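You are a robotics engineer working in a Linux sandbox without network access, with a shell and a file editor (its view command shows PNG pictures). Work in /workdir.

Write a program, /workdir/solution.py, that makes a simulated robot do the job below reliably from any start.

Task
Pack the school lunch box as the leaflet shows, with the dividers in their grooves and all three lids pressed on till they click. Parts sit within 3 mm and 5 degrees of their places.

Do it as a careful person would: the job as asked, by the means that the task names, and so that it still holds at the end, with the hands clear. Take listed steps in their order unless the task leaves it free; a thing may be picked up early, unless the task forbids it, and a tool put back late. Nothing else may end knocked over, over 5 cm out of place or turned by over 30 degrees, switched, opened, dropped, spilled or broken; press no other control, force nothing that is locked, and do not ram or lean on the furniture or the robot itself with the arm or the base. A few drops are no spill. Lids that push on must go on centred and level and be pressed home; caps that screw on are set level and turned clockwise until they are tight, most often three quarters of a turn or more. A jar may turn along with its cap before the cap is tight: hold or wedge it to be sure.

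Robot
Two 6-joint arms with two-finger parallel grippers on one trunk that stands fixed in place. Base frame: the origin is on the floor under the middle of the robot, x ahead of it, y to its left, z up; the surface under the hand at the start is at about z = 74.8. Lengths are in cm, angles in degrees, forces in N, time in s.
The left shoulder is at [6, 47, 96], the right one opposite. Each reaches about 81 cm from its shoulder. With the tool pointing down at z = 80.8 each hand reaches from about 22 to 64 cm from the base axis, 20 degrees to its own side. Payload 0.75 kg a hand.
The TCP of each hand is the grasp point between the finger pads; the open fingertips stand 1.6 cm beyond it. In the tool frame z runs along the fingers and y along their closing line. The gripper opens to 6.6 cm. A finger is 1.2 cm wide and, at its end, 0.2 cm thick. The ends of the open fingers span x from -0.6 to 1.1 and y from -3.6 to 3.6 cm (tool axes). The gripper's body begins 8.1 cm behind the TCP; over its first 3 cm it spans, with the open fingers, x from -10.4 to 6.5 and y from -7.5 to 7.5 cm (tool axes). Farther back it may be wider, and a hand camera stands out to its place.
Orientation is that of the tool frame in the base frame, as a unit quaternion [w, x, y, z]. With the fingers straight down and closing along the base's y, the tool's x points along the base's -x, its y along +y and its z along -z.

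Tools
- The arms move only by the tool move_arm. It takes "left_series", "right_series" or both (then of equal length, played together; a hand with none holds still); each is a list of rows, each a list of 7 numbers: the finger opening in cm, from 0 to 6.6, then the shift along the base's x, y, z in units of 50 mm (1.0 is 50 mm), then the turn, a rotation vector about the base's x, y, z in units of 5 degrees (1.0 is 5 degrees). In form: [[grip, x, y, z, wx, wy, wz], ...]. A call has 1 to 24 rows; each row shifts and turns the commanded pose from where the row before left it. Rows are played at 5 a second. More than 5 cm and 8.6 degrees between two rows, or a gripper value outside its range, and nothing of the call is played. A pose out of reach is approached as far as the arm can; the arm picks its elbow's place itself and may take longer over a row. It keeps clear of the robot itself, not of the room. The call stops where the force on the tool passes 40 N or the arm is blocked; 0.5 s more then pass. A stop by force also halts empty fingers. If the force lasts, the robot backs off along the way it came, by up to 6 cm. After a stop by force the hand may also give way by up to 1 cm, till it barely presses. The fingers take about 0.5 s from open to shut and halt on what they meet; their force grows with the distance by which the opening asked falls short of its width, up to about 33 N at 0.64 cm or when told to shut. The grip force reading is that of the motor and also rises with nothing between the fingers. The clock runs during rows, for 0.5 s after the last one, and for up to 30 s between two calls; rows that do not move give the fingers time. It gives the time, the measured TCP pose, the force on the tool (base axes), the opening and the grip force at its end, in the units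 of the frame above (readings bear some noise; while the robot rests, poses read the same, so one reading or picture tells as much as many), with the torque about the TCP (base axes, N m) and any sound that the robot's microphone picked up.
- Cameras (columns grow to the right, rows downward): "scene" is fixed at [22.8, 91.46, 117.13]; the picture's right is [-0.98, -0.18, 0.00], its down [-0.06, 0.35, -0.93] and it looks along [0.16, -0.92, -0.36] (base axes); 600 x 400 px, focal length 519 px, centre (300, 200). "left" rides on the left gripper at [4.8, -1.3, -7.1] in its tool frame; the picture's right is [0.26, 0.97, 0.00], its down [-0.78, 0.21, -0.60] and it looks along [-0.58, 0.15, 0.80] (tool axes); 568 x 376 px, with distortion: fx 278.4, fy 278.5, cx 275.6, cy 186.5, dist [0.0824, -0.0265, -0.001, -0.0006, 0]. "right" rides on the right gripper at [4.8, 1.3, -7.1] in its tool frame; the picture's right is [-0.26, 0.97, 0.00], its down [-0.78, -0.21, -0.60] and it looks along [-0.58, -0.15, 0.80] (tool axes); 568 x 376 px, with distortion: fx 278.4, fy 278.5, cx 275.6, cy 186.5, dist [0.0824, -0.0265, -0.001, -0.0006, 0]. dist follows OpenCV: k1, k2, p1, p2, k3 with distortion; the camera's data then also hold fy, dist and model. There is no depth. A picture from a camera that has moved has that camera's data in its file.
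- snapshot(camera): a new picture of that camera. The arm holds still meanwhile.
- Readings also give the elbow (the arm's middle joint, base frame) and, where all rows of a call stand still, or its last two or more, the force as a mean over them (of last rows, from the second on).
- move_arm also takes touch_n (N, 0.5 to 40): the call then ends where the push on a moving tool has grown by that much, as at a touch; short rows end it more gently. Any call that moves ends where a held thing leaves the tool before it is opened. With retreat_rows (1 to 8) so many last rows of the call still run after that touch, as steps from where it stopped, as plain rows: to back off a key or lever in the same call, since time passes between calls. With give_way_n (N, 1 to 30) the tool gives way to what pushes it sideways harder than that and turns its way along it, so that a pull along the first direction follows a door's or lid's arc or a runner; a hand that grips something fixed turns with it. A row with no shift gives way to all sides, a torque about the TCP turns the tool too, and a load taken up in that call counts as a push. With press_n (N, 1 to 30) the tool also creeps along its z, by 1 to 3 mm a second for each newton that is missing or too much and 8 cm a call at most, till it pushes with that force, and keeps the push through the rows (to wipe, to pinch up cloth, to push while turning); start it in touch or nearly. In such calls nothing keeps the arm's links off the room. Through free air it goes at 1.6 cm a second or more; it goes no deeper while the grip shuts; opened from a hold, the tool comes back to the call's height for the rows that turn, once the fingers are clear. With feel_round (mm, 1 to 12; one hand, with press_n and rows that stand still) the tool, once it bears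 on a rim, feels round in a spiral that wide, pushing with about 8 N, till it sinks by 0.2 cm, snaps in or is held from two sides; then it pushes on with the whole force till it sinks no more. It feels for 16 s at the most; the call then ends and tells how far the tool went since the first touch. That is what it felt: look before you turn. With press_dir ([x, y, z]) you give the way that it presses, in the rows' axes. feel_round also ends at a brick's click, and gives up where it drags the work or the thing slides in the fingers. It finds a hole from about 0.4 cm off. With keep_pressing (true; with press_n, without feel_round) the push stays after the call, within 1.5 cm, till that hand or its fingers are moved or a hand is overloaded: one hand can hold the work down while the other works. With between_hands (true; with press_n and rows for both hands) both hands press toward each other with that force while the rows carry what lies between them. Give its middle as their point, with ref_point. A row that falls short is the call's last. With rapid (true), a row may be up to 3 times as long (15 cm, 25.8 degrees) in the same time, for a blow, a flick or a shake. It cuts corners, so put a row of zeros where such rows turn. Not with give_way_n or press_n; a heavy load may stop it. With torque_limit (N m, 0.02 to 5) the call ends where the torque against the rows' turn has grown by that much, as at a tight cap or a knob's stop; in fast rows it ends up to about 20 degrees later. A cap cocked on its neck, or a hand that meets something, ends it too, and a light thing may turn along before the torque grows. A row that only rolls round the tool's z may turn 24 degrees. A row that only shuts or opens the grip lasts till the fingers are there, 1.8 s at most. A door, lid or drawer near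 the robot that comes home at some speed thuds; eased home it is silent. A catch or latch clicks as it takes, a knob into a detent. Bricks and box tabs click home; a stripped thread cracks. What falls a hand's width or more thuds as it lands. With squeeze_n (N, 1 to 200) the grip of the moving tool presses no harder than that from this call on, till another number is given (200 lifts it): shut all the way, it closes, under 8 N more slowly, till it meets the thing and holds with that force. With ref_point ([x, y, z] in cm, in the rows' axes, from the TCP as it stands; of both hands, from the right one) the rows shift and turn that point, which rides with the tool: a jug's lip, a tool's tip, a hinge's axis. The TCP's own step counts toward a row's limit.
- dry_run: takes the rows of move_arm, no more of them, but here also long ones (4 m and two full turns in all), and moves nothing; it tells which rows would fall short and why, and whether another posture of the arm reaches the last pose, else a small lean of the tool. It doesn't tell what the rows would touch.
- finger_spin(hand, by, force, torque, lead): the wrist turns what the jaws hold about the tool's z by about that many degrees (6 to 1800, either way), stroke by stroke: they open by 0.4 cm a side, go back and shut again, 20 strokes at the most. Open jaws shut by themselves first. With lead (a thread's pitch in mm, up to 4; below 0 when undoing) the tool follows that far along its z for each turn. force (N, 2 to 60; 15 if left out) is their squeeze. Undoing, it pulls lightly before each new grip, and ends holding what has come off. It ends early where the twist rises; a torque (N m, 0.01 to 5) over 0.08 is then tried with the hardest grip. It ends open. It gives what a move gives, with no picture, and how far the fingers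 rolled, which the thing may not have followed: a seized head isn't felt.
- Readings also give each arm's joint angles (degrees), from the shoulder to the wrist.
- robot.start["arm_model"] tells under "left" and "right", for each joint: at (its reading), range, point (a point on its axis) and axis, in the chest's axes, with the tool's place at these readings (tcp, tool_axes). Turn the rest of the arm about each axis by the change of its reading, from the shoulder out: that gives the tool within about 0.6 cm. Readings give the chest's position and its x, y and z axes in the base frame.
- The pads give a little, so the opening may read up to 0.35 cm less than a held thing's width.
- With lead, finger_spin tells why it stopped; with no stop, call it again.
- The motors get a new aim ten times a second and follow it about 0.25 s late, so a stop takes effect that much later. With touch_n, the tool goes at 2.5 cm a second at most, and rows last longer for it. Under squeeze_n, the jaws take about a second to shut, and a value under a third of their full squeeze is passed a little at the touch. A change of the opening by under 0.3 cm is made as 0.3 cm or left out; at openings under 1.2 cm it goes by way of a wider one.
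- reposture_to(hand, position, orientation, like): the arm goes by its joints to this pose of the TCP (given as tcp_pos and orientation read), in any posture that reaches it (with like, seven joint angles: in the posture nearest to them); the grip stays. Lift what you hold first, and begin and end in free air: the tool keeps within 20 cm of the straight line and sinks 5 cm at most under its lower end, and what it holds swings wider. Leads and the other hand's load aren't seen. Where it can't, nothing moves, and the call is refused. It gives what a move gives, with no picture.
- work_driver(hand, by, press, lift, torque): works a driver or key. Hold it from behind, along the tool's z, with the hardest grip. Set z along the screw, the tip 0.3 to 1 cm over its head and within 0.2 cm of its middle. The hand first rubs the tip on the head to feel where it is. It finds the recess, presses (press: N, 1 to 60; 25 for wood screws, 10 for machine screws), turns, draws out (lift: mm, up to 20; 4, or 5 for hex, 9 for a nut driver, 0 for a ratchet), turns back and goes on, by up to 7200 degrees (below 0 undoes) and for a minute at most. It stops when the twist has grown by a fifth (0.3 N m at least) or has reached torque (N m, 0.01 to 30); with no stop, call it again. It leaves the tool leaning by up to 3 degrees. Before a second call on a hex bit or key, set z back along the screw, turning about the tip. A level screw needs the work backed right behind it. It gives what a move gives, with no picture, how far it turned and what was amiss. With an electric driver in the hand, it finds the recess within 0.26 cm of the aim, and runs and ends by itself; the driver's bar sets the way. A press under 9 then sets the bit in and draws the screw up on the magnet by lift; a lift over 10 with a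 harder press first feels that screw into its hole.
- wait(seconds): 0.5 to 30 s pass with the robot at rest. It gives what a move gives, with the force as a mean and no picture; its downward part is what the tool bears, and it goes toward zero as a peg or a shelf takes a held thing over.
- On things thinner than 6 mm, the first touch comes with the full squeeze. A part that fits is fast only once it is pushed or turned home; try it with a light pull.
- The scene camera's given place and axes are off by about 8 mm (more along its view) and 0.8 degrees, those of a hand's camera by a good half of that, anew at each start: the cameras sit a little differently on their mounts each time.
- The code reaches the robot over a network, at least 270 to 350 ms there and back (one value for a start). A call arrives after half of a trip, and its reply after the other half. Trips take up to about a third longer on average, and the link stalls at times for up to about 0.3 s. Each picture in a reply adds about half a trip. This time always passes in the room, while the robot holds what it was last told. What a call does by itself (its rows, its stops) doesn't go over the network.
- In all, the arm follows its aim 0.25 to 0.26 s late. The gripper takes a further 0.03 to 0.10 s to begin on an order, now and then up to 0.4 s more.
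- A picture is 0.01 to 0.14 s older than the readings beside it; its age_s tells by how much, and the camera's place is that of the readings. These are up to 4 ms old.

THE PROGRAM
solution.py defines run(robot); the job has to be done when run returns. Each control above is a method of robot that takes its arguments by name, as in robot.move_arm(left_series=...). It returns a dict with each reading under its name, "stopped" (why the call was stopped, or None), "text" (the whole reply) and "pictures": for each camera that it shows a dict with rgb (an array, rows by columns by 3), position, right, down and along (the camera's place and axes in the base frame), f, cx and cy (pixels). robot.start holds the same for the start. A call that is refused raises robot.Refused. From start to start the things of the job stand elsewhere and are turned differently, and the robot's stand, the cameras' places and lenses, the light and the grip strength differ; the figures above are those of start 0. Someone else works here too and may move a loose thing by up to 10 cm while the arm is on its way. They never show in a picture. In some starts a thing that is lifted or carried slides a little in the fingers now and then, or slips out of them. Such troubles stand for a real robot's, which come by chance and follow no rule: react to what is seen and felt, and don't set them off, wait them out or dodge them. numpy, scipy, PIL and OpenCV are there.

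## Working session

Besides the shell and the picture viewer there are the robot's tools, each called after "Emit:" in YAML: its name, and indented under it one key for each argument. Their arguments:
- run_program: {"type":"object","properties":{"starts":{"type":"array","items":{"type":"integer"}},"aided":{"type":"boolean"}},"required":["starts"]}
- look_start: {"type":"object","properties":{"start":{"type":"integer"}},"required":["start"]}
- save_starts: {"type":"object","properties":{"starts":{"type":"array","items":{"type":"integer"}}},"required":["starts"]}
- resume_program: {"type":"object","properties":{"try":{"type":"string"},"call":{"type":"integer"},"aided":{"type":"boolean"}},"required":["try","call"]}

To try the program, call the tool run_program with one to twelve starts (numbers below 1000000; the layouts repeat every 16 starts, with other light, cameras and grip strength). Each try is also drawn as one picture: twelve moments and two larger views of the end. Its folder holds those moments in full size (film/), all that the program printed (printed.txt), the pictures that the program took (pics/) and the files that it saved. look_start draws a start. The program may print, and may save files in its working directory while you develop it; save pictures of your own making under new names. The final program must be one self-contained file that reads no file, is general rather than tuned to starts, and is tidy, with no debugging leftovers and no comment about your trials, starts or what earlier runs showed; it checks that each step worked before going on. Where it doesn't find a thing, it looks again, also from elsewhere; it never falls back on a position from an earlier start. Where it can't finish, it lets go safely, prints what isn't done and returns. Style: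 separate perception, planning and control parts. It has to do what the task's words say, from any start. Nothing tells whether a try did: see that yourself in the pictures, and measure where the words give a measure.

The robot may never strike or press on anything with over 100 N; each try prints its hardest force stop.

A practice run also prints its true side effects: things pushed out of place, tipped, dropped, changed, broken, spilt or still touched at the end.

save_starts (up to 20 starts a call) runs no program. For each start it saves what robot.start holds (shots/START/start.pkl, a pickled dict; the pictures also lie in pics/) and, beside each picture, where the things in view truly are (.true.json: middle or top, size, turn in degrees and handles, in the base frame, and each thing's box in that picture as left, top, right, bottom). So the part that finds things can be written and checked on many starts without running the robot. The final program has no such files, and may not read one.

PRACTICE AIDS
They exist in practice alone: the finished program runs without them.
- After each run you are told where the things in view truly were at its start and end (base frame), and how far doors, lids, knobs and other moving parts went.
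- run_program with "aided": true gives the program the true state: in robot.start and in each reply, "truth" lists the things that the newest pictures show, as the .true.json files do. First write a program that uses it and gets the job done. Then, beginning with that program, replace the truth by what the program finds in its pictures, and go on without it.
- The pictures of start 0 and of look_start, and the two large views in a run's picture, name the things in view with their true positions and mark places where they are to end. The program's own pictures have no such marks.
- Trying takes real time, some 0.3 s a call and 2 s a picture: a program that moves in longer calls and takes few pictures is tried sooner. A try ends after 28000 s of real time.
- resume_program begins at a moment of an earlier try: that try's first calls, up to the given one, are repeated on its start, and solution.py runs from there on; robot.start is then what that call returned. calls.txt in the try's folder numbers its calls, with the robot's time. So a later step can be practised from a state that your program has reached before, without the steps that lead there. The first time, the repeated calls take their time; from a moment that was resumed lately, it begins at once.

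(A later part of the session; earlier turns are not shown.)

Emit:
run_program:
  starts: [13]
  aided: true

```text
start 13: the program ran to its end; ended at 310 s after 303 calls; force stops 0; side effects: none; picture: runs/013_start13/film.png
truly, at the start (base frame, cm): teal lunch box middle [46.2, 8.8, 77.1], turned -90.0 degrees; long divider middle [34.7, 43.8, 78.0], turned 0.0 degrees; short divider middle [34.4, 29.6, 78.0], turned 0.0 degrees; long divider middle [39.0, 43.8, 78.0], turned 0.0 degrees; short divider middle [38.7, 29.6, 78.0], turned 0.0 degrees; freezer block middle [57.5, -15.4, 76.8], turned 0.0 degrees; sandwich quarter middle [33.7, -22.5, 77.4], turned -139.0 degrees; sandwich quarter middle [35.2, -31.7, 77.4], turned -90.0 degrees; purple snack pot middle [29.4, -13.7, 77.8], turned -14.0 degrees; yellow snack pot middle [49.0, -21.2, 78.5], turned -90.0 degrees; satsuma middle [32.2, -0.3, 76.8], turned 165.0 degrees; chocolate muffin middle [41.6, -25.5, 78.3], turned -90.0 degrees; purple pot lid middle [57.5, -31.0, 76.6], turned -90.0 degrees; yellow pot lid middle [49.0, -31.0, 76.6], turned -90.0 degrees; lunch box lid middle [51.4, 38.8, 78.5], turned -90.0 degrees; grey snack board middle [46.2, -21.2, 75.4], turned -90.0 degrees
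truly, at the end (base frame, cm): teal lunch box middle [46.2, 8.8, 77.1], turned -90.0 degrees; long divider middle [34.7, 43.8, 78.0], turned 0.0 degrees; short divider middle [34.4, 29.6, 78.0], turned 0.0 degrees; long divider middle [39.0, 43.8, 78.0], turned 0.0 degrees; short divider middle [38.7, 29.6, 78.0], turned 0.0 degrees; freezer block middle [57.5, -15.4, 76.8], turned 0.0 degrees; sandwich quarter middle [33.7, -22.5, 77.4], turned -139.0 degrees; sandwich quarter middle [35.2, -31.7, 77.4], turned -90.0 degrees; purple snack pot middle [29.4, -13.7, 77.8], turned -14.0 degrees; yellow snack pot middle [49.0, -21.2, 78.5], turned -90.0 degrees; satsuma middle [32.2, -0.3, 76.8], turned 165.0 degrees; chocolate muffin middle [41.6, -25.5, 78.3], turned -90.0 degrees; purple pot lid middle [57.5, -31.0, 76.6], turned -90.0 degrees; yellow pot lid middle [49.0, -31.0, 76.6], turned -90.0 degrees; lunch box lid middle [51.4, 38.8, 78.5], turned -90.0 degrees; grey snack board middle [46.2, -21.2, 75.4], turned -90.0 degrees
```

```bash
cd /workdir && ls && wc -l src/*.py && cat src/a_geometry.py src/b_kinematics.py
```

```text
backup
dev
pics
runs
shots
solution.py
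src
src_old
start0
tmp
truths.txt
view
   167 src/a_geometry.py
   113 src/b_kinematics.py
   152 src/c_belief.py
   191 src/d_pictures.py
   105 src/e_things.py
   326 src/f_scene.py
   422 src/g_planning.py
   128 src/h_control.py
   436 src/i_skills.py
   254 src/j_job.py
  2294 total
"""Pack the school lunch box as its leaflet shows.

Lengths are in cm, angles in degrees, forces in N. A pose is a 4 x 4 matrix.
The file has five parts: geometry, the arms' kinematics, perception, planning
and control; the job itself comes last.
"""
import functools
import itertools
import re

import cv2
import numpy as np
from scipy.spatial import ConvexHull

# =============================================================================
# Geometry
# =============================================================================
DEG = np.pi / 180
X, Y, Z = np.eye(3)


def turn(vector):
    """Rotation matrix of a rotation vector in degrees."""
    return cv2.Rodrigues(np.asarray(vector, float) * DEG)[0]


def turn_vector(rotation):
    """Rotation vector, in degrees, of a rotation matrix."""
    r = rotation
    v = np.array([r[2, 1] - r[1, 2], r[0, 2] - r[2, 0], r[1, 0] - r[0, 1]]) / 2
    sine, cosine = np.linalg.norm(v), (np.trace(r) - 1) / 2
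    if sine < 1e-7 and cosine < 0:
        return cv2.Rodrigues(np.ascontiguousarray(r))[0].ravel() / DEG
    return v / DEG * (np.arctan2(sine, cosine) / sine if sine > 1e-12 else 1.0)


def pose(position=(0, 0, 0), rotation=None):
    result = np.eye(4)
    result[:3, 3] = position
    if rotation is not None:
        result[:3, :3] = rotation
    return result


def flat_pose(x, y, z, yaw=0.0):
    return pose((x, y, z), turn(Z * yaw))


def inverse(t):
    return pose(-t[:3, :3].T @ t[:3, 3], t[:3, :3].T)


def apply(t, points):
    return np.asarray(points, float) @ t[:3, :3].T + t[:3, 3]


def nudge(step):
    """The pose of a six-vector: a shift and a rotation vector."""
    return pose(step[:3], turn(step[3:]))


def step_of(t):
    """The inverse of nudge."""
    return np.r_[t[:3, 3], turn_vector(t[:3, :3])]


def shifted(t, shift):
    return pose(t[:3, 3] + shift, t[:3, :3])


def between(a, b, share):
    """The pose that share of the way from a to b."""
    rotation = turn(share * turn_vector(b[:3, :3] @ a[:3, :3].T)) @ a[:3, :3]
    return pose(a[:3, 3] + share * (b[:3, 3] - a[:3, 3]), rotation)


def gap(a, b):
    """Distance and angle between two poses."""
    step = step_of(inverse(a) @ b)
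    return np.linalg.norm(step[:3]), np.linalg.norm(step[3:])


def yaw_of(t):
    return np.arctan2(t[1, 0], t[0, 0]) / DEG


def tilt_of(t):
    return np.arccos(np.clip(t[2, 2], -1, 1)) / DEG


def wrap(angle, period=360.0):
    return (angle + period / 2) % period - period / 2


def quaternion_matrix(q):
    w, x, y, z = np.asarray(q, float) / np.linalg.norm(q)
    return np.array([
        [1 - 2 * (y * y + z * z), 2 * (x * y - w * z), 2 * (x * z + w * y)],
        [2 * (x * y + w * z), 1 - 2 * (x * x + z * z), 2 * (y * z - w * x)],
        [2 * (x * z - w * y), 2 * (y * z + w * x), 1 - 2 * (x * x + y * y)]])


class Solid:
    """A convex body, given by its corners."""

    def __init__(self, *corner_sets):
        hull = ConvexHull(np.vstack(corner_sets))
        self.corners = hull.points[hull.vertices]
        self.planes = np.unique(np.round(hull.equations, 3), axis=0)
        self.middle = (self.corners.min(0) + self.corners.max(0)) / 2
        self.radius = np.linalg.norm(self.corners - self.middle, axis=1).max()
        self.ridges = {(min(a, b), max(a, b)) for face in hull.simplices for a, b in zip(face, np.roll(face, 1))}
        self.points = hull.points

    def wire(self, spacing=0.4):
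        """Close points along the edges."""
        ends = [self.points[[a, b]] for a, b in self.ridges]
        points = np.vstack([np.linspace(a, b, int(np.linalg.norm(b - a) / spacing) + 2) for a, b in ends])
        return points[np.unique(np.round(points / spacing * 1.5), axis=0, return_index=True)[1]]

    def distance(self, points):
        """How far outside points lie at least; below zero, how deep inside."""
        return (points @ self.planes[:, :3].T + self.planes[:, 3]).max(-1)

    def entry(self, origin, directions):
        """Where rays enter, in lengths of their direction; inf for a miss."""
        result = np.full(directions.shape[:-1], np.inf)
        toward = self.middle - origin
        near = (directions @ toward) ** 2 > (toward @ toward - self.radius ** 2) * (directions ** 2).sum(-1)
        if near.any():
            speed = directions[near] @ self.planes[:, :3].T
            room = -(self.planes[:, :3] @ origin + self.planes[:, 3])
            at = room / np.where(np.abs(speed) < 1e-9, 1e-9, speed)
            enter = np.where(speed < -1e-9, at, 0.0).max(-1)
            leave = np.where(speed >= -1e-9, at, np.inf).min(-1)
            result[near] = np.where(np.maximum(enter, 0) < leave, enter, np.inf)
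        return result


def ring(radius, z, count=40):
    angle = np.arange(count) * 2 * np.pi / count
    return np.c_[radius * np.cos(angle), radius * np.sin(angle), np.full(count, z)]


def oblong(half_x, half_y, z, radius=0.0):
    """A level rectangle about the z axis, with rounded corners."""
    points = []
    for quarter, (sx, sy) in enumerate([(1, 1), (-1, 1), (-1, -1), (1, -1)]):
        angle = (quarter * 90 + np.linspace(0, 90, 4 if radius else 1)) * DEG
        points += [(sx * (half_x - radius) + radius * np.cos(a),
                    sy * (half_y - radius) + radius * np.sin(a), z) for a in angle]
    return np.array(points)


def block(xs, ys, zs):
    return Solid(list(itertools.product(xs, ys, zs)))


def lathe(*profile):
    """A convex solid of revolution from (radius, z) pairs."""
    return Solid(*[ring(radius, z) for radius, z in profile])


def slab(half_x, half_y, bottom, top, radius=0.0, bevel=0.0):
    """A level plate with rounded corners and bevelled edges."""
    layers = [(bevel, bottom), (0, bottom + bevel), (0, top - bevel), (bevel, top)]
    return Solid(*[oblong(half_x - inset, half_y - inset, z, max(radius - inset, 0)) for inset, z in layers])


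# =============================================================================
# Kinematics
# =============================================================================
SIDES = ("left", "right")
SHOULDERS = {"left": np.array([6.0, 47.0, 96.0]), "right": np.array([6.0, -47.0, 96.0])}
UPPER_ARM, UPPER_ARM_BEND, FOREARM, HAND = 30.594, 11.31, 30.0, 19.99
JOINT_RANGES = np.array([[-175, 175], [-104, 70], [2, 178], [-175, 175], [-105, 126], [-175, 175]])
DOWN = np.diag([-1.0, 1.0, -1.0])
OPEN = 6.6


def about_y(angle):
    c, s = np.cos(angle * DEG), np.sin(angle * DEG)
    return np.array([[c, 0, s], [0, 1, 0], [-s, 0, c]])


def about_z(angle):
    c, s = np.cos(angle * DEG), np.sin(angle * DEG)
    return np.array([[c, -s, 0], [s, c, 0], [0, 0, 1]])


def leaning(yaw, lean):
    """The tool pointing down, leaning forward about its level closing line."""
    return about_z(yaw) @ about_y(-lean) @ DOWN


def chain(side, joints):
    """The tool's pose, and each joint's point and axis."""
    waist = about_z(joints[0])
    forearm = waist @ about_y(joints[1] + joints[2])
    rolled = forearm @ about_z(joints[3])
    hand = rolled @ about_y(joints[4]) @ about_z(joints[5])
    shoulder = SHOULDERS[side]
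    elbow = shoulder + (waist @ about_y(joints[1] + UPPER_ARM_BEND))[:, 2] * UPPER_ARM
    wrist = elbow + forearm[:, 2] * FOREARM
    points = np.array([shoulder, shoulder, elbow, wrist, wrist, wrist])
    axes = np.array([Z, waist[:, 1], waist[:, 1], forearm[:, 2], rolled[:, 1], hand[:, 2]])
    return pose(wrist + hand[:, 2] * HAND, hand), points, axes


def tool_at(side, joints):
    return chain(side, joints)[0]


def wrist_of(tool):
    return tool[:3, 3] - tool[:3, 2] * HAND


def stretch(side, tool):
    """The distance from shoulder to wrist."""
    return np.linalg.norm(wrist_of(tool) - SHOULDERS[side])


def joints_for(side, tool):
    """The joint angles, elbow up, that put the tool at a pose."""
    x, y, z = wrist_of(tool) - SHOULDERS[side]
    cosine = (x * x + y * y + z * z - UPPER_ARM ** 2 - FOREARM ** 2) / (2 * UPPER_ARM * FOREARM)
    bend = np.arccos(np.clip(cosine, -1, 1))
    waist = np.arctan2(y, x) / DEG
    upper = (np.arctan2(np.hypot(x, y), z)
             - np.arctan2(FOREARM * np.sin(bend), UPPER_ARM + FOREARM * np.cos(bend))) / DEG
    rest = (about_z(waist) @ about_y(upper + bend / DEG)).T @ tool[:3, :3]
    return np.array([waist, upper - UPPER_ARM_BEND, bend / DEG + UPPER_ARM_BEND,
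                     np.arctan2(rest[1, 2], rest[0, 2]) / DEG,
                     np.arccos(np.clip(rest[2, 2], -1, 1)) / DEG,
                     np.arctan2(rest[2, 1], -rest[2, 0]) / DEG])


def lever_arms(side, joints, point):
    """How far a point that rides with the tool moves for a degree of each joint."""
    _, points, axes = chain(side, joints)
    return np.cross(axes, point - points).T * DEG


def within_range(joints, margin):
    """Whether joint angles keep off their stops, and the wrist off its dead centre."""
    margins = margin * np.array([1, 0.3, 1, 1, 1, 1])
    inside = (joints > JOINT_RANGES[:, 0] + margins) & (joints < JOINT_RANGES[:, 1] - margins)
    return inside.all() and joints[4] > margin


def yaw_and_lean(tool):
    """The tool's turn about the vertical, and the rotation vector of its lean after that turn."""
    rotation = tool[:3, :3] @ DOWN
    axis = np.cross(rotation[2], Z)
    lean = axis / (np.linalg.norm(axis) + 1e-12) * tilt_of(rotation)
    return yaw_of(rotation @ turn(-lean)), lean


def line(start, goal):
    """Close poses on the straight way from one pose to another."""
    distance, angle = gap(start, goal)
    return [between(start, goal, share) for share in np.linspace(0, 1, int(max(distance, angle / 3)) + 2)]


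def sweep(side, start, goal):
    """Close poses along which the wrist goes straight and the hand turns the way its joints allow."""
    (yaw, lean), (last_yaw, last_lean) = yaw_and_lean(start), yaw_and_lean(goal)
    short = wrap(last_yaw - yaw)
    for swing in (short, short - np.copysign(360, short)):
        count = int(max(gap(start, goal)[0] / 1.5, abs(swing) / 4, np.linalg.norm(last_lean - lean) / 3)) + 2
        path = []
        for share in np.linspace(0, 1, count):
            rotation = about_z(yaw + share * swing) @ turn(lean + share * (last_lean - lean)) @ DOWN
            position = (1 - share) * wrist_of(start) + share * wrist_of(goal) + HAND * rotation[:, 2]
            position[2] = (1 - share) * start[2, 3] + share * goal[2, 3]
            path.append(pose(position, rotation))
        joints = np.array([joints_for(side, tool) for tool in path])
        if np.abs(np.diff(joints, axis=0)).max() < 60 and all(within_range(q, 5.0) for q in joints[1:-1]):
            return path
    return None
```

```bash
cd /workdir && cat src/h_control.py
```

```text
# =============================================================================
# Control: moving the arms
# =============================================================================
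class Joints:
    """Sag and friction of an arm's soft joints, learnt from where the arm comes to rest."""
    STIFFNESS = np.array([2.0, 4.4, 3.9, 0.6, 1.2, 0.25])  # N m a degree
    FRICTION = np.array([0.19, 1.2, 0.55, 0.25, 0.35, 0.33])  # degrees by which a joint trails
    STILL = np.array([0.05, 0.08, 0.12, 0.12, 0.12, 0.2])  # a smaller turn isn't asked for

    def __init__(self):
        self.terms = np.c_[[0, 0.35, 0.25, 0, 0, 0], self.FRICTION]
        self.spread = np.array([np.diag([0.5 * f, 0.15 * f]) ** 2 for f in self.FRICTION])

    def aim(self, angles, senses):
        """The command under which joints that turn in those senses arrive at those angles."""
        sag = self.terms[:, 0] + [0, 1.6 * np.sin((angles[1] + UPPER_ARM_BEND) * DEG), 0, 0, 0, 0]
        return angles - sag + self.terms[:, 1] * senses

    def learn(self, misses, senses, travel):
        for j, friction in enumerate(self.FRICTION):
            self.spread[j, 0, 0] += (0.03 + 0.2 * friction * min(travel / 40, 1)) ** 2
            if senses[j]:
                row = np.array([1, -senses[j]])
                gain = self.spread[j] @ row / (row @ self.spread[j] @ row + 0.1 ** 2)
                self.terms[j] += gain * np.clip(misses[j], -friction, friction)
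                self.spread[j] -= np.outer(gain, row @ self.spread[j])


def paced(costs):
    """Where along a path each row ends, if a row may cost one: gentle at both ends."""
    total = max(costs.sum(), 1e-6)
    count = int(total) + 3
    rows = np.arange(count)
    speeds = np.minimum(np.minimum((rows + 1) / 2, 0.15 * 2.0 ** (count - 1 - rows)), 1)
    while speeds.sum() < total:
        speeds = np.insert(speeds, len(speeds) // 2, 1)
    marks = np.cumsum(speeds) / speeds.sum() * total
    return np.interp(marks, np.r_[0, np.cumsum(costs)], np.arange(len(costs) + 1))


class Arm:
    """Moves one hand along true poses."""

    def __init__(self, robot, hand):
        self.robot, self.hand, self.side = robot, hand, hand.side
        self.joints = Joints()
        self.grip, self.adrift, self.clicks = OPEN, False, 0
        self.read(robot.start)
        self.command = tool_at(self.side, self.joints.aim(hand.flange.readings, 0))

    @property
    def pose(self):
        return self.hand.tool.pose

    def read(self, reply):
        """The joint angles come rounded; the tool's place refines them."""
        self.reply = reply
        self.clicks += bool(re.search(r"heard:.*(snap|click)", reply["text"]))
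        mirror = -1 if self.side == "left" else 1
        angles = np.array(reply[self.side + "_joint angles"])[[0, 1, 3, 4, 5, 6]] * [mirror, 1, 1, mirror, 1, mirror]
        place = tool_at(self.side, angles)[:3, 3]
        self.hand.read(angles + np.linalg.pinv(lever_arms(self.side, angles, place), 0.1)
                       @ (reply[self.side + "_tcp_pos"] - place))
        self.hand.opening = reply[self.side + "_gripper_width"]

    def play(self, commands, **options):
        """Send commanded poses as rows; tells why they were stopped, if so."""
        rows = []
        for command in commands:
            shift = command[:3, 3] - self.command[:3, 3]
            rotation = turn_vector(command[:3, :3] @ self.command[:3, :3].T)
            count = int(max(np.linalg.norm(shift) / 4.8, np.linalg.norm(rotation) / 8.4)) + 1
            rows += [[float(self.grip), *map(float, np.r_[shift, rotation] / 5 / count)]] * count
            self.command = command
        for part in np.array_split(np.array(rows), (len(rows) + 23) // 24):
            self.read(self.robot.move_arm(**{self.side + "_series": part.tolist()}, **options))
            if self.reply["stopped"]:
                self.command, self.adrift = tool_at(self.side, self.hand.flange.readings), True
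                return self.reply["stopped"]
        return None

    def follow(self, path, pace=3.5, free=True, **options):
        """Go along close true poses by so many cm a row, making up for sag and friction."""
        start = self.hand.flange.readings
        joints = np.array([self.hand.readings_for(tool) for tool in path])
        steps = np.array([gap(a, b) for a, b in zip(path, path[1:])])
        costs = np.max([steps[:, 0] / pace, steps[:, 1] / (2.2 * pace),
                        np.abs(np.diff(joints, axis=0)).max(1) / (3 * pace)], axis=0)
        anchor, senses, commands = start.copy(), np.zeros(6), []
        for at in paced(costs):
            angles = np.array([np.interp(at, np.arange(len(path)), joint) for joint in joints.T])
            moving = np.abs(angles - anchor) > Joints.STILL
            senses[moving], anchor[moving] = np.sign(angles - anchor)[moving], angles[moving]
            commands.append(tool_at(self.side, self.joints.aim(angles, senses)))
        commands += [commands[-1]] * 2 + [tool_at(self.side, self.joints.aim(angles, 0))]
        stopped = self.play(commands, **options)
        if free and not stopped:
            self.joints.learn(self.hand.flange.readings - angles, senses, np.linalg.norm(angles - start))
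        return stopped

    def go(self, target, pace=1.0, **options):
        return self.follow(line(self.pose, target), pace, **options)

    def push(self, force):
        """Press straight down with about that force, and let up again."""
        angles = self.hand.flange.readings
        torques = -lever_arms(self.side, angles, tool_at(self.side, angles)[:3, 3])[2] / DEG / 100
        resting = self.joints.aim(angles, 0)
        loaded = self.joints.aim(angles, np.clip(torques * 20, -1, 1)) + force * torques / Joints.STIFFNESS
        shares = [0.25, 0.5, 0.7, 0.85, 1, 1, 1, 1]
        stopped = self.play([tool_at(self.side, resting + share * (loaded - resting)) for share in shares])
        self.play([tool_at(self.side, self.joints.aim(self.hand.flange.readings, 0))] * 2)
        return stopped

    def anchor(self, command):
        """Put the commanded pose at a known place again, as is needed after a stop."""
        vector = turn_vector(command[:3, :3]) * DEG
        angle = np.linalg.norm(vector)
        self.read(self.robot.reposture_to(
            hand=self.side, position=command[:3, 3].tolist(), like=self.reply[self.side + "_joint angles"],
            orientation=np.r_[np.cos(angle / 2), np.sin(angle / 2) * vector / angle].tolist()))
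        self.command, self.adrift = command, bool(self.reply["stopped"])

    def set_grip(self, opening, rows=3, **options):
        self.grip = opening
        return self.play([self.command] * rows, **options)
```

```bash
cd /workdir && cat src/c_belief.py src/d_pictures.py src/e_things.py
```

```text
# =============================================================================
# Perception: what is believed about the arms and the things
# =============================================================================
def carry_step(source, target):
    """The matrix that restates a small step of one pose as a step of another."""
    relative = inverse(target) @ source
    rotation = relative[:3, :3]
    result = np.zeros((6, 6))
    result[:3, :3] = result[3:, 3:] = rotation
    result[:3, 3:] = np.cross(relative[:3, 3], rotation.T).T * DEG
    return result


class Belief:
    """An extended Kalman filter over a tree of frames, six numbers to each."""

    def __init__(self):
        self.frames = []
        self.covariance = np.zeros((0, 0))

    def add(self, frame, sigmas):
        size = len(self.covariance)
        self.frames.append(frame)
        self.covariance = np.pad(self.covariance, (0, 6))
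        self.covariance[size:, size:] = np.diag(np.square(sigmas))
        return slice(size, size + 6)

    def doubt(self, frame, sigmas):
        """The frame may have moved by about that much along and about its own axes."""
        self.covariance[frame.slot, frame.slot] += np.diag(np.square(sigmas))

    def reset(self, frame, parent, local, sigmas):
        """Forget all about a frame and begin anew."""
        self.covariance[frame.slot] = self.covariance[:, frame.slot] = 0
        frame.parent, frame.local = parent, local
        self.doubt(frame, sigmas)

    def fade(self, frame, keep, sigmas):
        """Let a frame's local pose decay toward none at all."""
        frame.local = nudge(keep * step_of(frame.local))
        self.covariance[frame.slot] *= keep
        self.covariance[:, frame.slot] *= keep
        self.doubt(frame, np.sqrt(1 - keep ** 2) * np.asarray(sigmas))

    def attach(self, frame, parent):
        """From now on the frame rides with that parent; None is the room."""
        at = frame.pose
        rows = frame.sensitivity(at) - (parent.sensitivity(at) if parent else 0)
        self.covariance[frame.slot] = rows @ self.covariance
        self.covariance[:, frame.slot] = self.covariance @ rows.T
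        frame.parent, frame.local = parent, inverse(parent.pose) @ at if parent else at

    def relative(self, frame, viewer):
        """How the state's errors move a frame as seen from another, or in the room."""
        at = frame.pose
        return frame.sensitivity(at) - (viewer.sensitivity(at) if viewer else 0)

    def spread(self, frame, viewer=None):
        rows = self.relative(frame, viewer)
        return rows @ self.covariance @ rows.T

    def surprise(self, rows, misfit, noise):
        return misfit @ np.linalg.solve(rows @ self.covariance @ rows.T + noise, misfit)

    def update(self, rows, misfit, noise):
        shared = self.covariance @ rows.T
        gain = np.linalg.solve(rows @ shared + noise, shared.T).T
        step = gain @ misfit
        covariance = self.covariance - gain @ shared.T
        self.covariance = (covariance + covariance.T) / 2 + np.diag((0.03 * step) ** 2)
        for frame in self.frames:
            frame.correct(step[frame.slot])


class Frame:
    """An uncertain pose, relative to a parent frame or to the room."""

    def __init__(self, belief, parent, local, sigmas):
        self.belief, self.parent, self.local = belief, parent, local
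        self.slot = belief.add(self, sigmas)

    @property
    def pose(self):
        return self.parent.pose @ self.local if self.parent else self.local

    def sensitivity(self, at):
        """How the state's errors move a pose that rides with this frame."""
        rows = self.parent.sensitivity(at) if self.parent else np.zeros((6, len(self.belief.covariance)))
        rows[:, self.slot] += carry_step(self.pose, at)
        return rows

    def correct(self, step):
        self.local = self.local @ nudge(step)


class Flange:
    """The frame at an arm's end: its joints' readings are off by unknown angles."""

    def __init__(self, belief, side):
        self.belief, self.side = belief, side
        self.readings, self.offsets = np.zeros(6), np.zeros(6)
        self.slot = belief.add(self, [0.9, 0.7, 0.7, 2.5, 2.0, 4.0])

    @property
    def pose(self):
        return tool_at(self.side, self.readings + self.offsets)

    def sensitivity(self, at):
        _, points, axes = chain(self.side, self.readings + self.offsets)
        rows = np.zeros((6, len(self.belief.covariance)))
        rows[:3, self.slot] = at[:3, :3].T @ np.cross(axes, at[:3, 3] - points).T * DEG
        rows[3:, self.slot] = at[:3, :3].T @ axes.T
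        return rows

    def correct(self, step):
        self.offsets = self.offsets + step


def camera_mount(side):
    """The hand camera's nominal pose in the tool frame."""
    sign = 1 if side == "left" else -1
    right, along = np.array([0.2565 * sign, 0.9665, 0.0]), np.array([-0.5762, 0.153 * sign, 0.8028])
    along /= np.linalg.norm(along)
    right = (right - along * (right @ along)) / np.linalg.norm(right)
    return pose([4.8, -1.3 * sign, -7.05], np.stack([right, np.cross(along, right), along], 1))


class Hand:
    """Where a hand's fingers and camera truly are, given its arm's readings."""
    FLEX = [0.07, 0.07, 0.07, 0.12, 0.12, 0.12]

    def __init__(self, belief, side):
        self.belief, self.side = belief, side
        self.flange = Flange(belief, side)
        self.flex = Frame(belief, self.flange, np.eye(4), self.FLEX)
        self.tool = Frame(belief, self.flex, np.eye(4), [0.1, 0.1, 0.15, 0.2, 0.2, 0.2])
        self.camera = Frame(belief, self.tool, camera_mount(side), [0.35, 0.35, 0.5, 0.4, 0.4, 0.4])
        self.opening = OPEN
        self.held = None

    def read(self, readings):
        """Take in the joint angles as the motors report them."""
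        travel = np.linalg.norm(readings - self.flange.readings)
        self.belief.fade(self.flex, np.exp(-travel / 60), self.FLEX)
        self.flange.readings = readings

    def readings_for(self, tool):
        """What the joints will read when the tool truly is at a pose."""
        flange = tool @ inverse(self.flex.local @ self.tool.local)
        return joints_for(self.side, flange) - self.flange.offsets


# =============================================================================
# Perception: fitting outlines to pictures
# =============================================================================
class Colour:
    """A soft test of hue, saturation and brightness: each rises, holds and falls over four values."""

    def __init__(self, hue, saturation, brightness):
        self.limits = [hue] + [tuple(limits) + (300, 301)[:4 - len(limits)] for limits in (saturation, brightness)]

    def __call__(self, hsv):
        middle = np.mean(self.limits[0])
        hue = wrap(hsv[..., 0] - middle) + middle
        hue, saturation, brightness = [np.interp(value, limits, [0, 1, 1, 0]) for value, limits
                                       in zip((hue, hsv[..., 1], hsv[..., 2]), self.limits)]
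        return np.maximum(hue, np.interp(hsv[..., 1], [0.05, 0.12], [1, 0])) * saturation * brightness


class Picture:
    """A picture with its lens model."""

    def __init__(self, data):
        self.data = data
        self.rgb = np.asarray(data["rgb"])[..., :3].astype(np.float32)
        self.size = np.array(self.rgb.shape[1::-1])
        self.focal = np.array([data["f"], data.get("fy", data["f"])], float)
        self.centre = np.array([data["cx"], data["cy"]], float) - 0.5
        self.lens = np.array(data.get("dist", np.zeros(5)), float)
        u, _, vt = np.linalg.svd(np.stack([data["right"], data["down"], data["along"]], 1))
        self.given = pose(data["position"], u @ vt)
        smooth = cv2.GaussianBlur(self.rgb, (0, 0), 0.8)
        self.hsv, self.tones = cv2.cvtColor(smooth, cv2.COLOR_RGB2HSV), np.sqrt(smooth)
        self.masks = {}

    def pixels(self, points):
        """Where points in the camera's frame show."""
        flat = points[..., :2] / np.maximum(points[..., 2:], 0.05)
        x, y = flat[..., 0], flat[..., 1]
        k1, k2, p1, p2, _ = self.lens
        r2 = np.minimum(x * x + y * y, 2.5)
        gain = 1 + k1 * r2 + k2 * r2 * r2
        bent = np.stack([x * gain + 2 * p1 * x * y + p2 * (r2 + 2 * x * x),
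                         y * gain + 2 * p2 * x * y + p1 * (r2 + 2 * y * y)], -1)
        return bent * self.focal + self.centre

    def rays(self, pixels):
        """Directions in the camera's frame, of unit depth."""
        flat = (np.asarray(pixels, float) - self.centre) / self.focal
        depth = np.ones_like(flat[..., :1])
        for _ in range(4):
            flat = flat + (pixels - self.pixels(np.concatenate([flat, depth], -1))) / self.focal / 1.04
        return np.concatenate([flat, depth], -1)

    def inside(self, pixels, margin=3):
        return ((pixels > margin) & (pixels < self.size - 1 - margin)).all(-1)

    def mask(self, colour):
        if colour not in self.masks:
            self.masks[colour] = colour(self.hsv).astype(np.float32)
        return self.masks[colour]


def sample(image, pixels):
    """An image's values between its pixels."""
    spots = pixels.reshape(len(pixels), -1, 2).astype(np.float32)
    values = cv2.remap(image, spots[..., 0], spots[..., 1], cv2.INTER_LINEAR, borderMode=cv2.BORDER_REPLICATE)
    return values.reshape(pixels.shape[:-1] + image.shape[2:])


def hidden(rays, depths, screens):
    """Which rays meet a screen before that depth. A screen is (the camera's pose in its frame, solids)."""
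    result = np.zeros(rays.shape[:-1], bool)
    for camera, solids in screens:
        directions = rays @ camera[:3, :3].T
        for solid in solids:
            result |= solid.entry(camera[:3, 3], directions) < depths
    return result


def silhouette(picture, solids, seen, spacing=4.0):
    """Evenly spaced points on the solids' outlines, and the outlines' directions there."""
    points, tangents = [np.zeros((0, 3))], [np.zeros((0, 3))]
    for solid in solids:
        corners = apply(seen, solid.corners)
        flat = corners[:, :2] / np.maximum(corners[:, 2:], 0.5)
        order = cv2.convexHull(flat.astype(np.float32), returnPoints=False).ravel()
        a, b = order, np.roll(order, -1)
        ahead = (corners[a, 2] > 0.5) & (corners[b, 2] > 0.5)
        if not ahead.any():
            continue
        a, b = a[ahead], b[ahead]
        lengths = np.linalg.norm(flat[a] - flat[b], axis=1) * picture.focal[0]
        ends = np.cumsum(lengths)
        at = np.arange(spacing / 2, min(ends[-1], 2e4), spacing)
        edge = np.searchsorted(ends, at)
        share = 1 - (ends[edge] - at) / lengths[edge]
        a, b = a[edge], b[edge]
        share = share * corners[a, 2] / (share * corners[a, 2] + (1 - share) * corners[b, 2])
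        tangents.append(solid.corners[b] - solid.corners[a])
        points.append(solid.corners[a] + share[:, None] * tangents[-1])
    return np.vstack(points), np.vstack(tangents)


def in_view(picture, points, tangents, solids, seen, screens, margin=3):
    """Those outline points that nothing hides, with their pixels and outward normals."""
    ahead = apply(seen, points)
    pixels = picture.pixels(ahead)
    along = picture.pixels(apply(seen, points + 1e-3 * tangents)) - pixels
    normals = np.c_[along[:, 1], -along[:, 0]] / (np.linalg.norm(along, axis=1, keepdims=True) + 1e-12)
    keep = np.flatnonzero(picture.inside(pixels, margin))
    beyond = picture.rays(pixels[keep, None] + normals[keep, None] * np.array([[0.7], [3.0]]))
    keep = keep[~hidden(beyond, np.inf, [(inverse(seen), solids)]).any(1)]
    around = picture.rays(pixels[keep, None] + 4 * np.array([[1, 0], [-1, 0], [0, 1], [0, -1]]))
    keep = keep[~hidden(around, ahead[keep, 2:] - 0.15, screens).any(1)]
    return points[keep], pixels[keep], normals[keep]


def find_edges(picture, colour, pixels, normals, reach):
    """How far along each normal the colour ends, to a fraction of a pixel; nan where it doesn't."""
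    offsets = np.arange(-reach - 3, reach + 3.01)
    line = pixels[:, None] + normals[:, None] * offsets[:, None]
    like, tones = sample(picture.mask(colour), line), sample(picture.tones, line)
    inner, outer = np.maximum(like[:, :-6], like[:, 1:-5]), np.minimum(like[:, 6:], like[:, 5:-1])
    step = np.linalg.norm(tones[:, 1:-5] + tones[:, 2:-4] - tones[:, 5:-1] - tones[:, 4:-2], axis=-1) / 2
    score = step / (step + 1.2) * np.sqrt(inner) * (1 - 0.65 * outer)
    best = np.argmax(score * (1 - 0.35 * np.abs(offsets[3:-3]) / reach), 1)
    edge = offsets[3:-3][best]
    across = np.arange(-3, 3.01, 0.5)
    beside = np.c_[-normals[:, 1], normals[:, 0]][:, None, None] * np.array([[-1.2], [0], [1.2]])
    for _ in range(2):
        line = pixels[:, None] + normals[:, None] * (edge[:, None] + across)[..., None]
        shades = sample(picture.rgb, line[:, :, None] + beside).mean(2)
        near, far = shades[:, 1:4].mean(1, keepdims=True), shades[:, -4:-1].mean(1, keepdims=True)
        cover = ((shades - far) * (near - far)).sum(-1) / (((near - far) ** 2).sum(-1) + 1e-6)
        edge = edge + np.clip(np.clip(cover, 0, 1)[:, 2:-2].sum(1) / 2 - 2.25, -1, 1)
    return np.where(score[np.arange(len(best)), best] > 0.25, edge, np.nan)


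def edge_slopes(picture, seen, points, normals):
    """How far outline points move along their normals for a step of the pose."""
    pixels = picture.pixels(apply(seen, points))
    moved = [picture.pixels(apply(seen @ nudge(1e-3 * step), points)) for step in np.eye(6)]
    return np.stack([((other - pixels) * normals).sum(1) * 1e3 for other in moved], 1)


class Fit:
    """The pose, in the camera's frame, at which outlines best lie on the edges of their colours.

    outlines(pose) lists a colour, points, pixels and normals for each part in view."""

    def __init__(self, picture, outlines, guess, spread):
        self.pose, self.expected, self.matched = guess, 0, 0
        self.information, self.pull = np.zeros((6, 6)), np.zeros(6)
        parts = outlines(guess)
        if sum(len(part[1]) for part in parts) < 8:
            return
        slopes = np.vstack([edge_slopes(picture, guess, points, normals) for _, points, _, normals in parts])
        widest = 2.5 * np.sqrt(np.percentile(((slopes @ spread) * slopes).sum(1), 80))
        prior = np.linalg.inv(spread)
        for reach in [r for r in (36, 26, 18, 12, 8) if r < 1.4 * widest] + [6, 4, 3, 3]:
            self.refine(picture, parts, reach, prior, step_of(inverse(guess) @ self.pose))
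            parts = outlines(self.pose)

    def refine(self, picture, parts, reach, prior, so_far):
        self.expected, self.matched = sum(len(part[1]) for part in parts), 0
        if self.expected < 8:
            return
        edges = np.concatenate([find_edges(picture, colour, pixels, normals, reach)
                                for colour, _, pixels, normals in parts])
        slopes = np.vstack([edge_slopes(picture, self.pose, points, normals) for _, points, _, normals in parts])
        slopes, edges = slopes[np.isfinite(edges)], edges[np.isfinite(edges)]
        step, scale = np.zeros(6), max(reach / 4, 0.75)
        for tolerance in np.array([3, 3, 1, 1, 1, 1]) * scale:
            weights = 0.3 / scale ** 2 / (1 + ((edges - slopes @ step) / tolerance) ** 2) ** 2
            self.information = slopes.T @ (slopes * weights[:, None])
            step = np.linalg.solve(self.information + prior, slopes.T @ (weights * edges) - prior @ so_far)
        misses = edges - slopes @ step
        self.pose, self.pull = self.pose @ nudge(step), slopes.T @ (weights * misses)
        self.matched = int((np.abs(misses) < 1.5).sum())

    @property
    def share(self):
        return self.matched / max(self.expected, 1)

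    def measurement(self, guess):
        """Rows and values of unit noise that measure the step from a guess to the true pose."""
        values, vectors = np.linalg.eigh(self.information)
        roots, vectors = np.sqrt(values[values > 1e-4]), vectors[:, values > 1e-4]
        rows = (vectors * roots).T
        return rows, rows @ step_of(inverse(guess) @ self.pose) + vectors.T @ self.pull / roots


# =============================================================================
# Perception: what the things and the grippers look like
# =============================================================================
TABLE = 74.8
BOX_FLOOR = 0.33
MAT_HEIGHT = 1.2
MAT_HALF = (14.5, 13.5)
POT_LID_SEAT = 4.47

TEAL = Colour((150, 165, 198, 207), (0.12, 0.28), (8, 20))
PALE_TEAL = Colour((150, 165, 205, 215), (0.08, 0.18), (8, 20))
BLUE = Colour((194, 203, 228, 240), (0.15, 0.35), (20, 40))
PURPLE = Colour((232, 248, 300, 325), (0.1, 0.3), (8, 20))
YELLOW = Colour((34, 43, 64, 72), (0.15, 0.35), (25, 50))
GREEN = Colour((56, 64, 105, 130), (0.15, 0.35), (15, 30))
ORANGE = Colour((12, 20, 50, 58), (0.35, 0.65), (40, 110))
CREAM = Colour((15, 28, 66, 80), (-1, 0, 0.35, 0.6), (70, 150))
BROWN = Colour((-50, -35, 18, 28), (0.12, 0.3), (0, 5, 130, 230))
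WOOD = Colour((8, 16, 38, 46), (0.25, 0.4), (15, 30))
GREY = Colour((-200, -190, 190, 200), (-1, 0, 0.2, 0.38), (10, 25))
BLACK = Colour((-200, -190, 190, 200), (-1, 0, 1, 2), (-1, 0, 70, 130))


class Kind:
    """A kind of thing. Its frame stands on the middle of its foot; fingers close along its y.

    It looks the same after a turn by its period, and a round thing has the period 0."""

    def __init__(self, name, period, looks, body=None):
        self.name, self.period, self.looks = name, period, looks
        self.body = body or [solid for _, solids in looks for solid in solids]
        self.wire = np.vstack([solid.wire() for solid in self.body])
        self.height = self.wire[:, 2].max()
        self.radius = np.linalg.norm(self.wire[:, :2], axis=1).max()
        self.foot = self.wire[self.wire[:, 2] < 0.3]


def oval(radius, half_height, centre, lowest):
    """The profile of an ellipsoid, from a latitude up."""
    angles = np.linspace(lowest, 88, int((90 - lowest) / 12) + 2) * DEG
    return list(zip(radius * np.cos(angles), centre + half_height * np.sin(angles)))


def pot_kinds(name, colour):
    """A snack pot, its lid, and the two as one."""
    cup = lathe((2.15, 0), (2.3, 0.15), (2.53, 4.0))
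    collar = lathe((2.67, 3.95), (2.77, 4.1), (2.56, 4.9), (2.46, 5.0))
    lid, lid_on = [lathe((2.83, z), (2.85, z + 1.09), (2.74, z + 1.2)) for z in (0, POT_LID_SEAT)]
    return (Kind(f"{name} pot", 0, [(colour, [cup, collar])]), Kind(f"{name} pot lid", 0, [(colour, [lid])]),
            Kind(f"closed {name} pot", 0, [(colour, [cup, collar, lid_on])]))


BOX = Kind("lunch box", 180, [(TEAL, [Solid(oblong(7.8, 10.8, 4.6, 0.6), oblong(7.8, 10.8, 0.3, 0.6),
                                            oblong(7.6, 10.6, 0, 0.6)), slab(8.2, 11.2, 3.45, 3.75, 0.1)])],
           [block((s * 7.5, s * 7.8), (-10.8, 10.8), (0, 4.6)) for s in (1, -1)]
           + [block((-7.8, 7.8), (s * 10.5, s * 10.8), (0, 4.6)) for s in (1, -1)]
           + [block((s * 7.8, s * 8.2), (-11.2, 11.2), (3.45, 3.75)) for s in (1, -1)]
           + [block((-8.2, 8.2), (s * 10.8, s * 11.2), (3.45, 3.75)) for s in (1, -1)])
MAT = Kind("mat", 180, [(GREY, [slab(*MAT_HALF, 0, MAT_HEIGHT, 1.0, 0.1)])])
LONG_DIVIDER = Kind("long divider", 360, [(GREEN, [slab(7.45, 0.15, 0, 4.1), block((-0.5, 0.5), (0, 0.65), (0, 3.9))])])
SHORT_DIVIDER = Kind("short divider", 180, [(ORANGE, [slab(3.3, 0.15, 0, 4.1)])])
FREEZER_BLOCK = Kind("freezer block", 180, [(BLUE, [slab(6.8, 2.7, 0, 1.55, 0.5, 0.25)])])
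SANDWICH = Kind("sandwich", 180, [(CREAM, [slab(3.1, 2.6, 0, 2.7, 0.3, 0.1)])])
PURPLE_POT, PURPLE_LID, CLOSED_PURPLE_POT = pot_kinds("purple", PURPLE)
YELLOW_POT, YELLOW_LID, CLOSED_YELLOW_POT = pot_kinds("yellow", YELLOW)
MUFFIN = Kind("muffin", 0, [(BROWN, [lathe((1.85, 0), (2.55, 2.8)), lathe((2.4, 2.55), *oval(2.7, 1.7, 2.95, 0))])])
SATSUMA = Kind("satsuma", 0, [(ORANGE, [lathe(*oval(2.7, 2.25, 1.9, -57.5))])])
BOX_LID = Kind("box lid", 180, [(GREEN, [slab(4.0, 0.75, 3.0, 5.0, 0.3, 0.15)]),
                                (PALE_TEAL, [slab(11.15, 8.15, 0, 3.0, 0.15)])])

DIVIDERS = (LONG_DIVIDER, SHORT_DIVIDER)
LIDS = (PURPLE_LID, YELLOW_LID, BOX_LID)

FINGERTIP = np.array([0.45, 0.0, 1.6])


@functools.lru_cache(maxsize=None)
def finger_solids(millimetres):
    blade = [(0.96, 0, 1.6), (-0.07, 0, 1.6), (0.96, 0.07, 1.6), (-0.07, 0.07, 1.6),
             (-2.39, 0.59, -5.5), (2.45, 0.5, -5.5), (2.1, 2.35, -3.9), (-1.9, 2.35, -3.9)]
    root = list(itertools.product((-2, 3.05), (0.1, 2.9), (-5.15, -7.5))) + [(2.1, 2.9, -4.3), (2.1, 0.1, -4.3)]
    return [Solid((np.array(part) + Y * millimetres / 20) * [1, sign, 1]) for part in (blade, root) for sign in (1, -1)]


def fingers(opening):
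    return finger_solids(int(round(opening * 10)))


PALM = [block((-3.2, 3), (-7.6, 7.6), (-10.2, -8.1)), block((3, 6.5), (-2.8, 2.8), (-9.5, -7.1)),
        block((-11.5, -3), (-3.5, 3.5), (-14, -9.9)), block((-3.5, 3), (-3, 3), (-22, -10))]


def finger_edges(opening):
    """Points on those edges of the fingers that the hand's own camera sees sharply, and their directions."""
    corners = np.array([(0.96, 0, 1.6), (-0.07, 0, 1.6), (-1.57, 0.38, -3), (0.96, 0.07, 1.6), (1.91, 1.96, -3)])
    points, tangents = [], []
    for sign in (1, -1):
        placed = (corners + Y * opening / 2) * [1, sign, 1]
        for a, b, shares in [(0, 1, np.linspace(0.25, 0.75, 8)), (1, 2, np.linspace(0.05, 0.8, 24)),
                             (4, 3, np.linspace(0.45, 0.95, 20))]:
            points += [placed[a] + share * (placed[b] - placed[a]) for share in shares]
            tangents += [sign * (placed[a] - placed[b])] * len(shares)
    return np.array(points), np.array(tangents)
```

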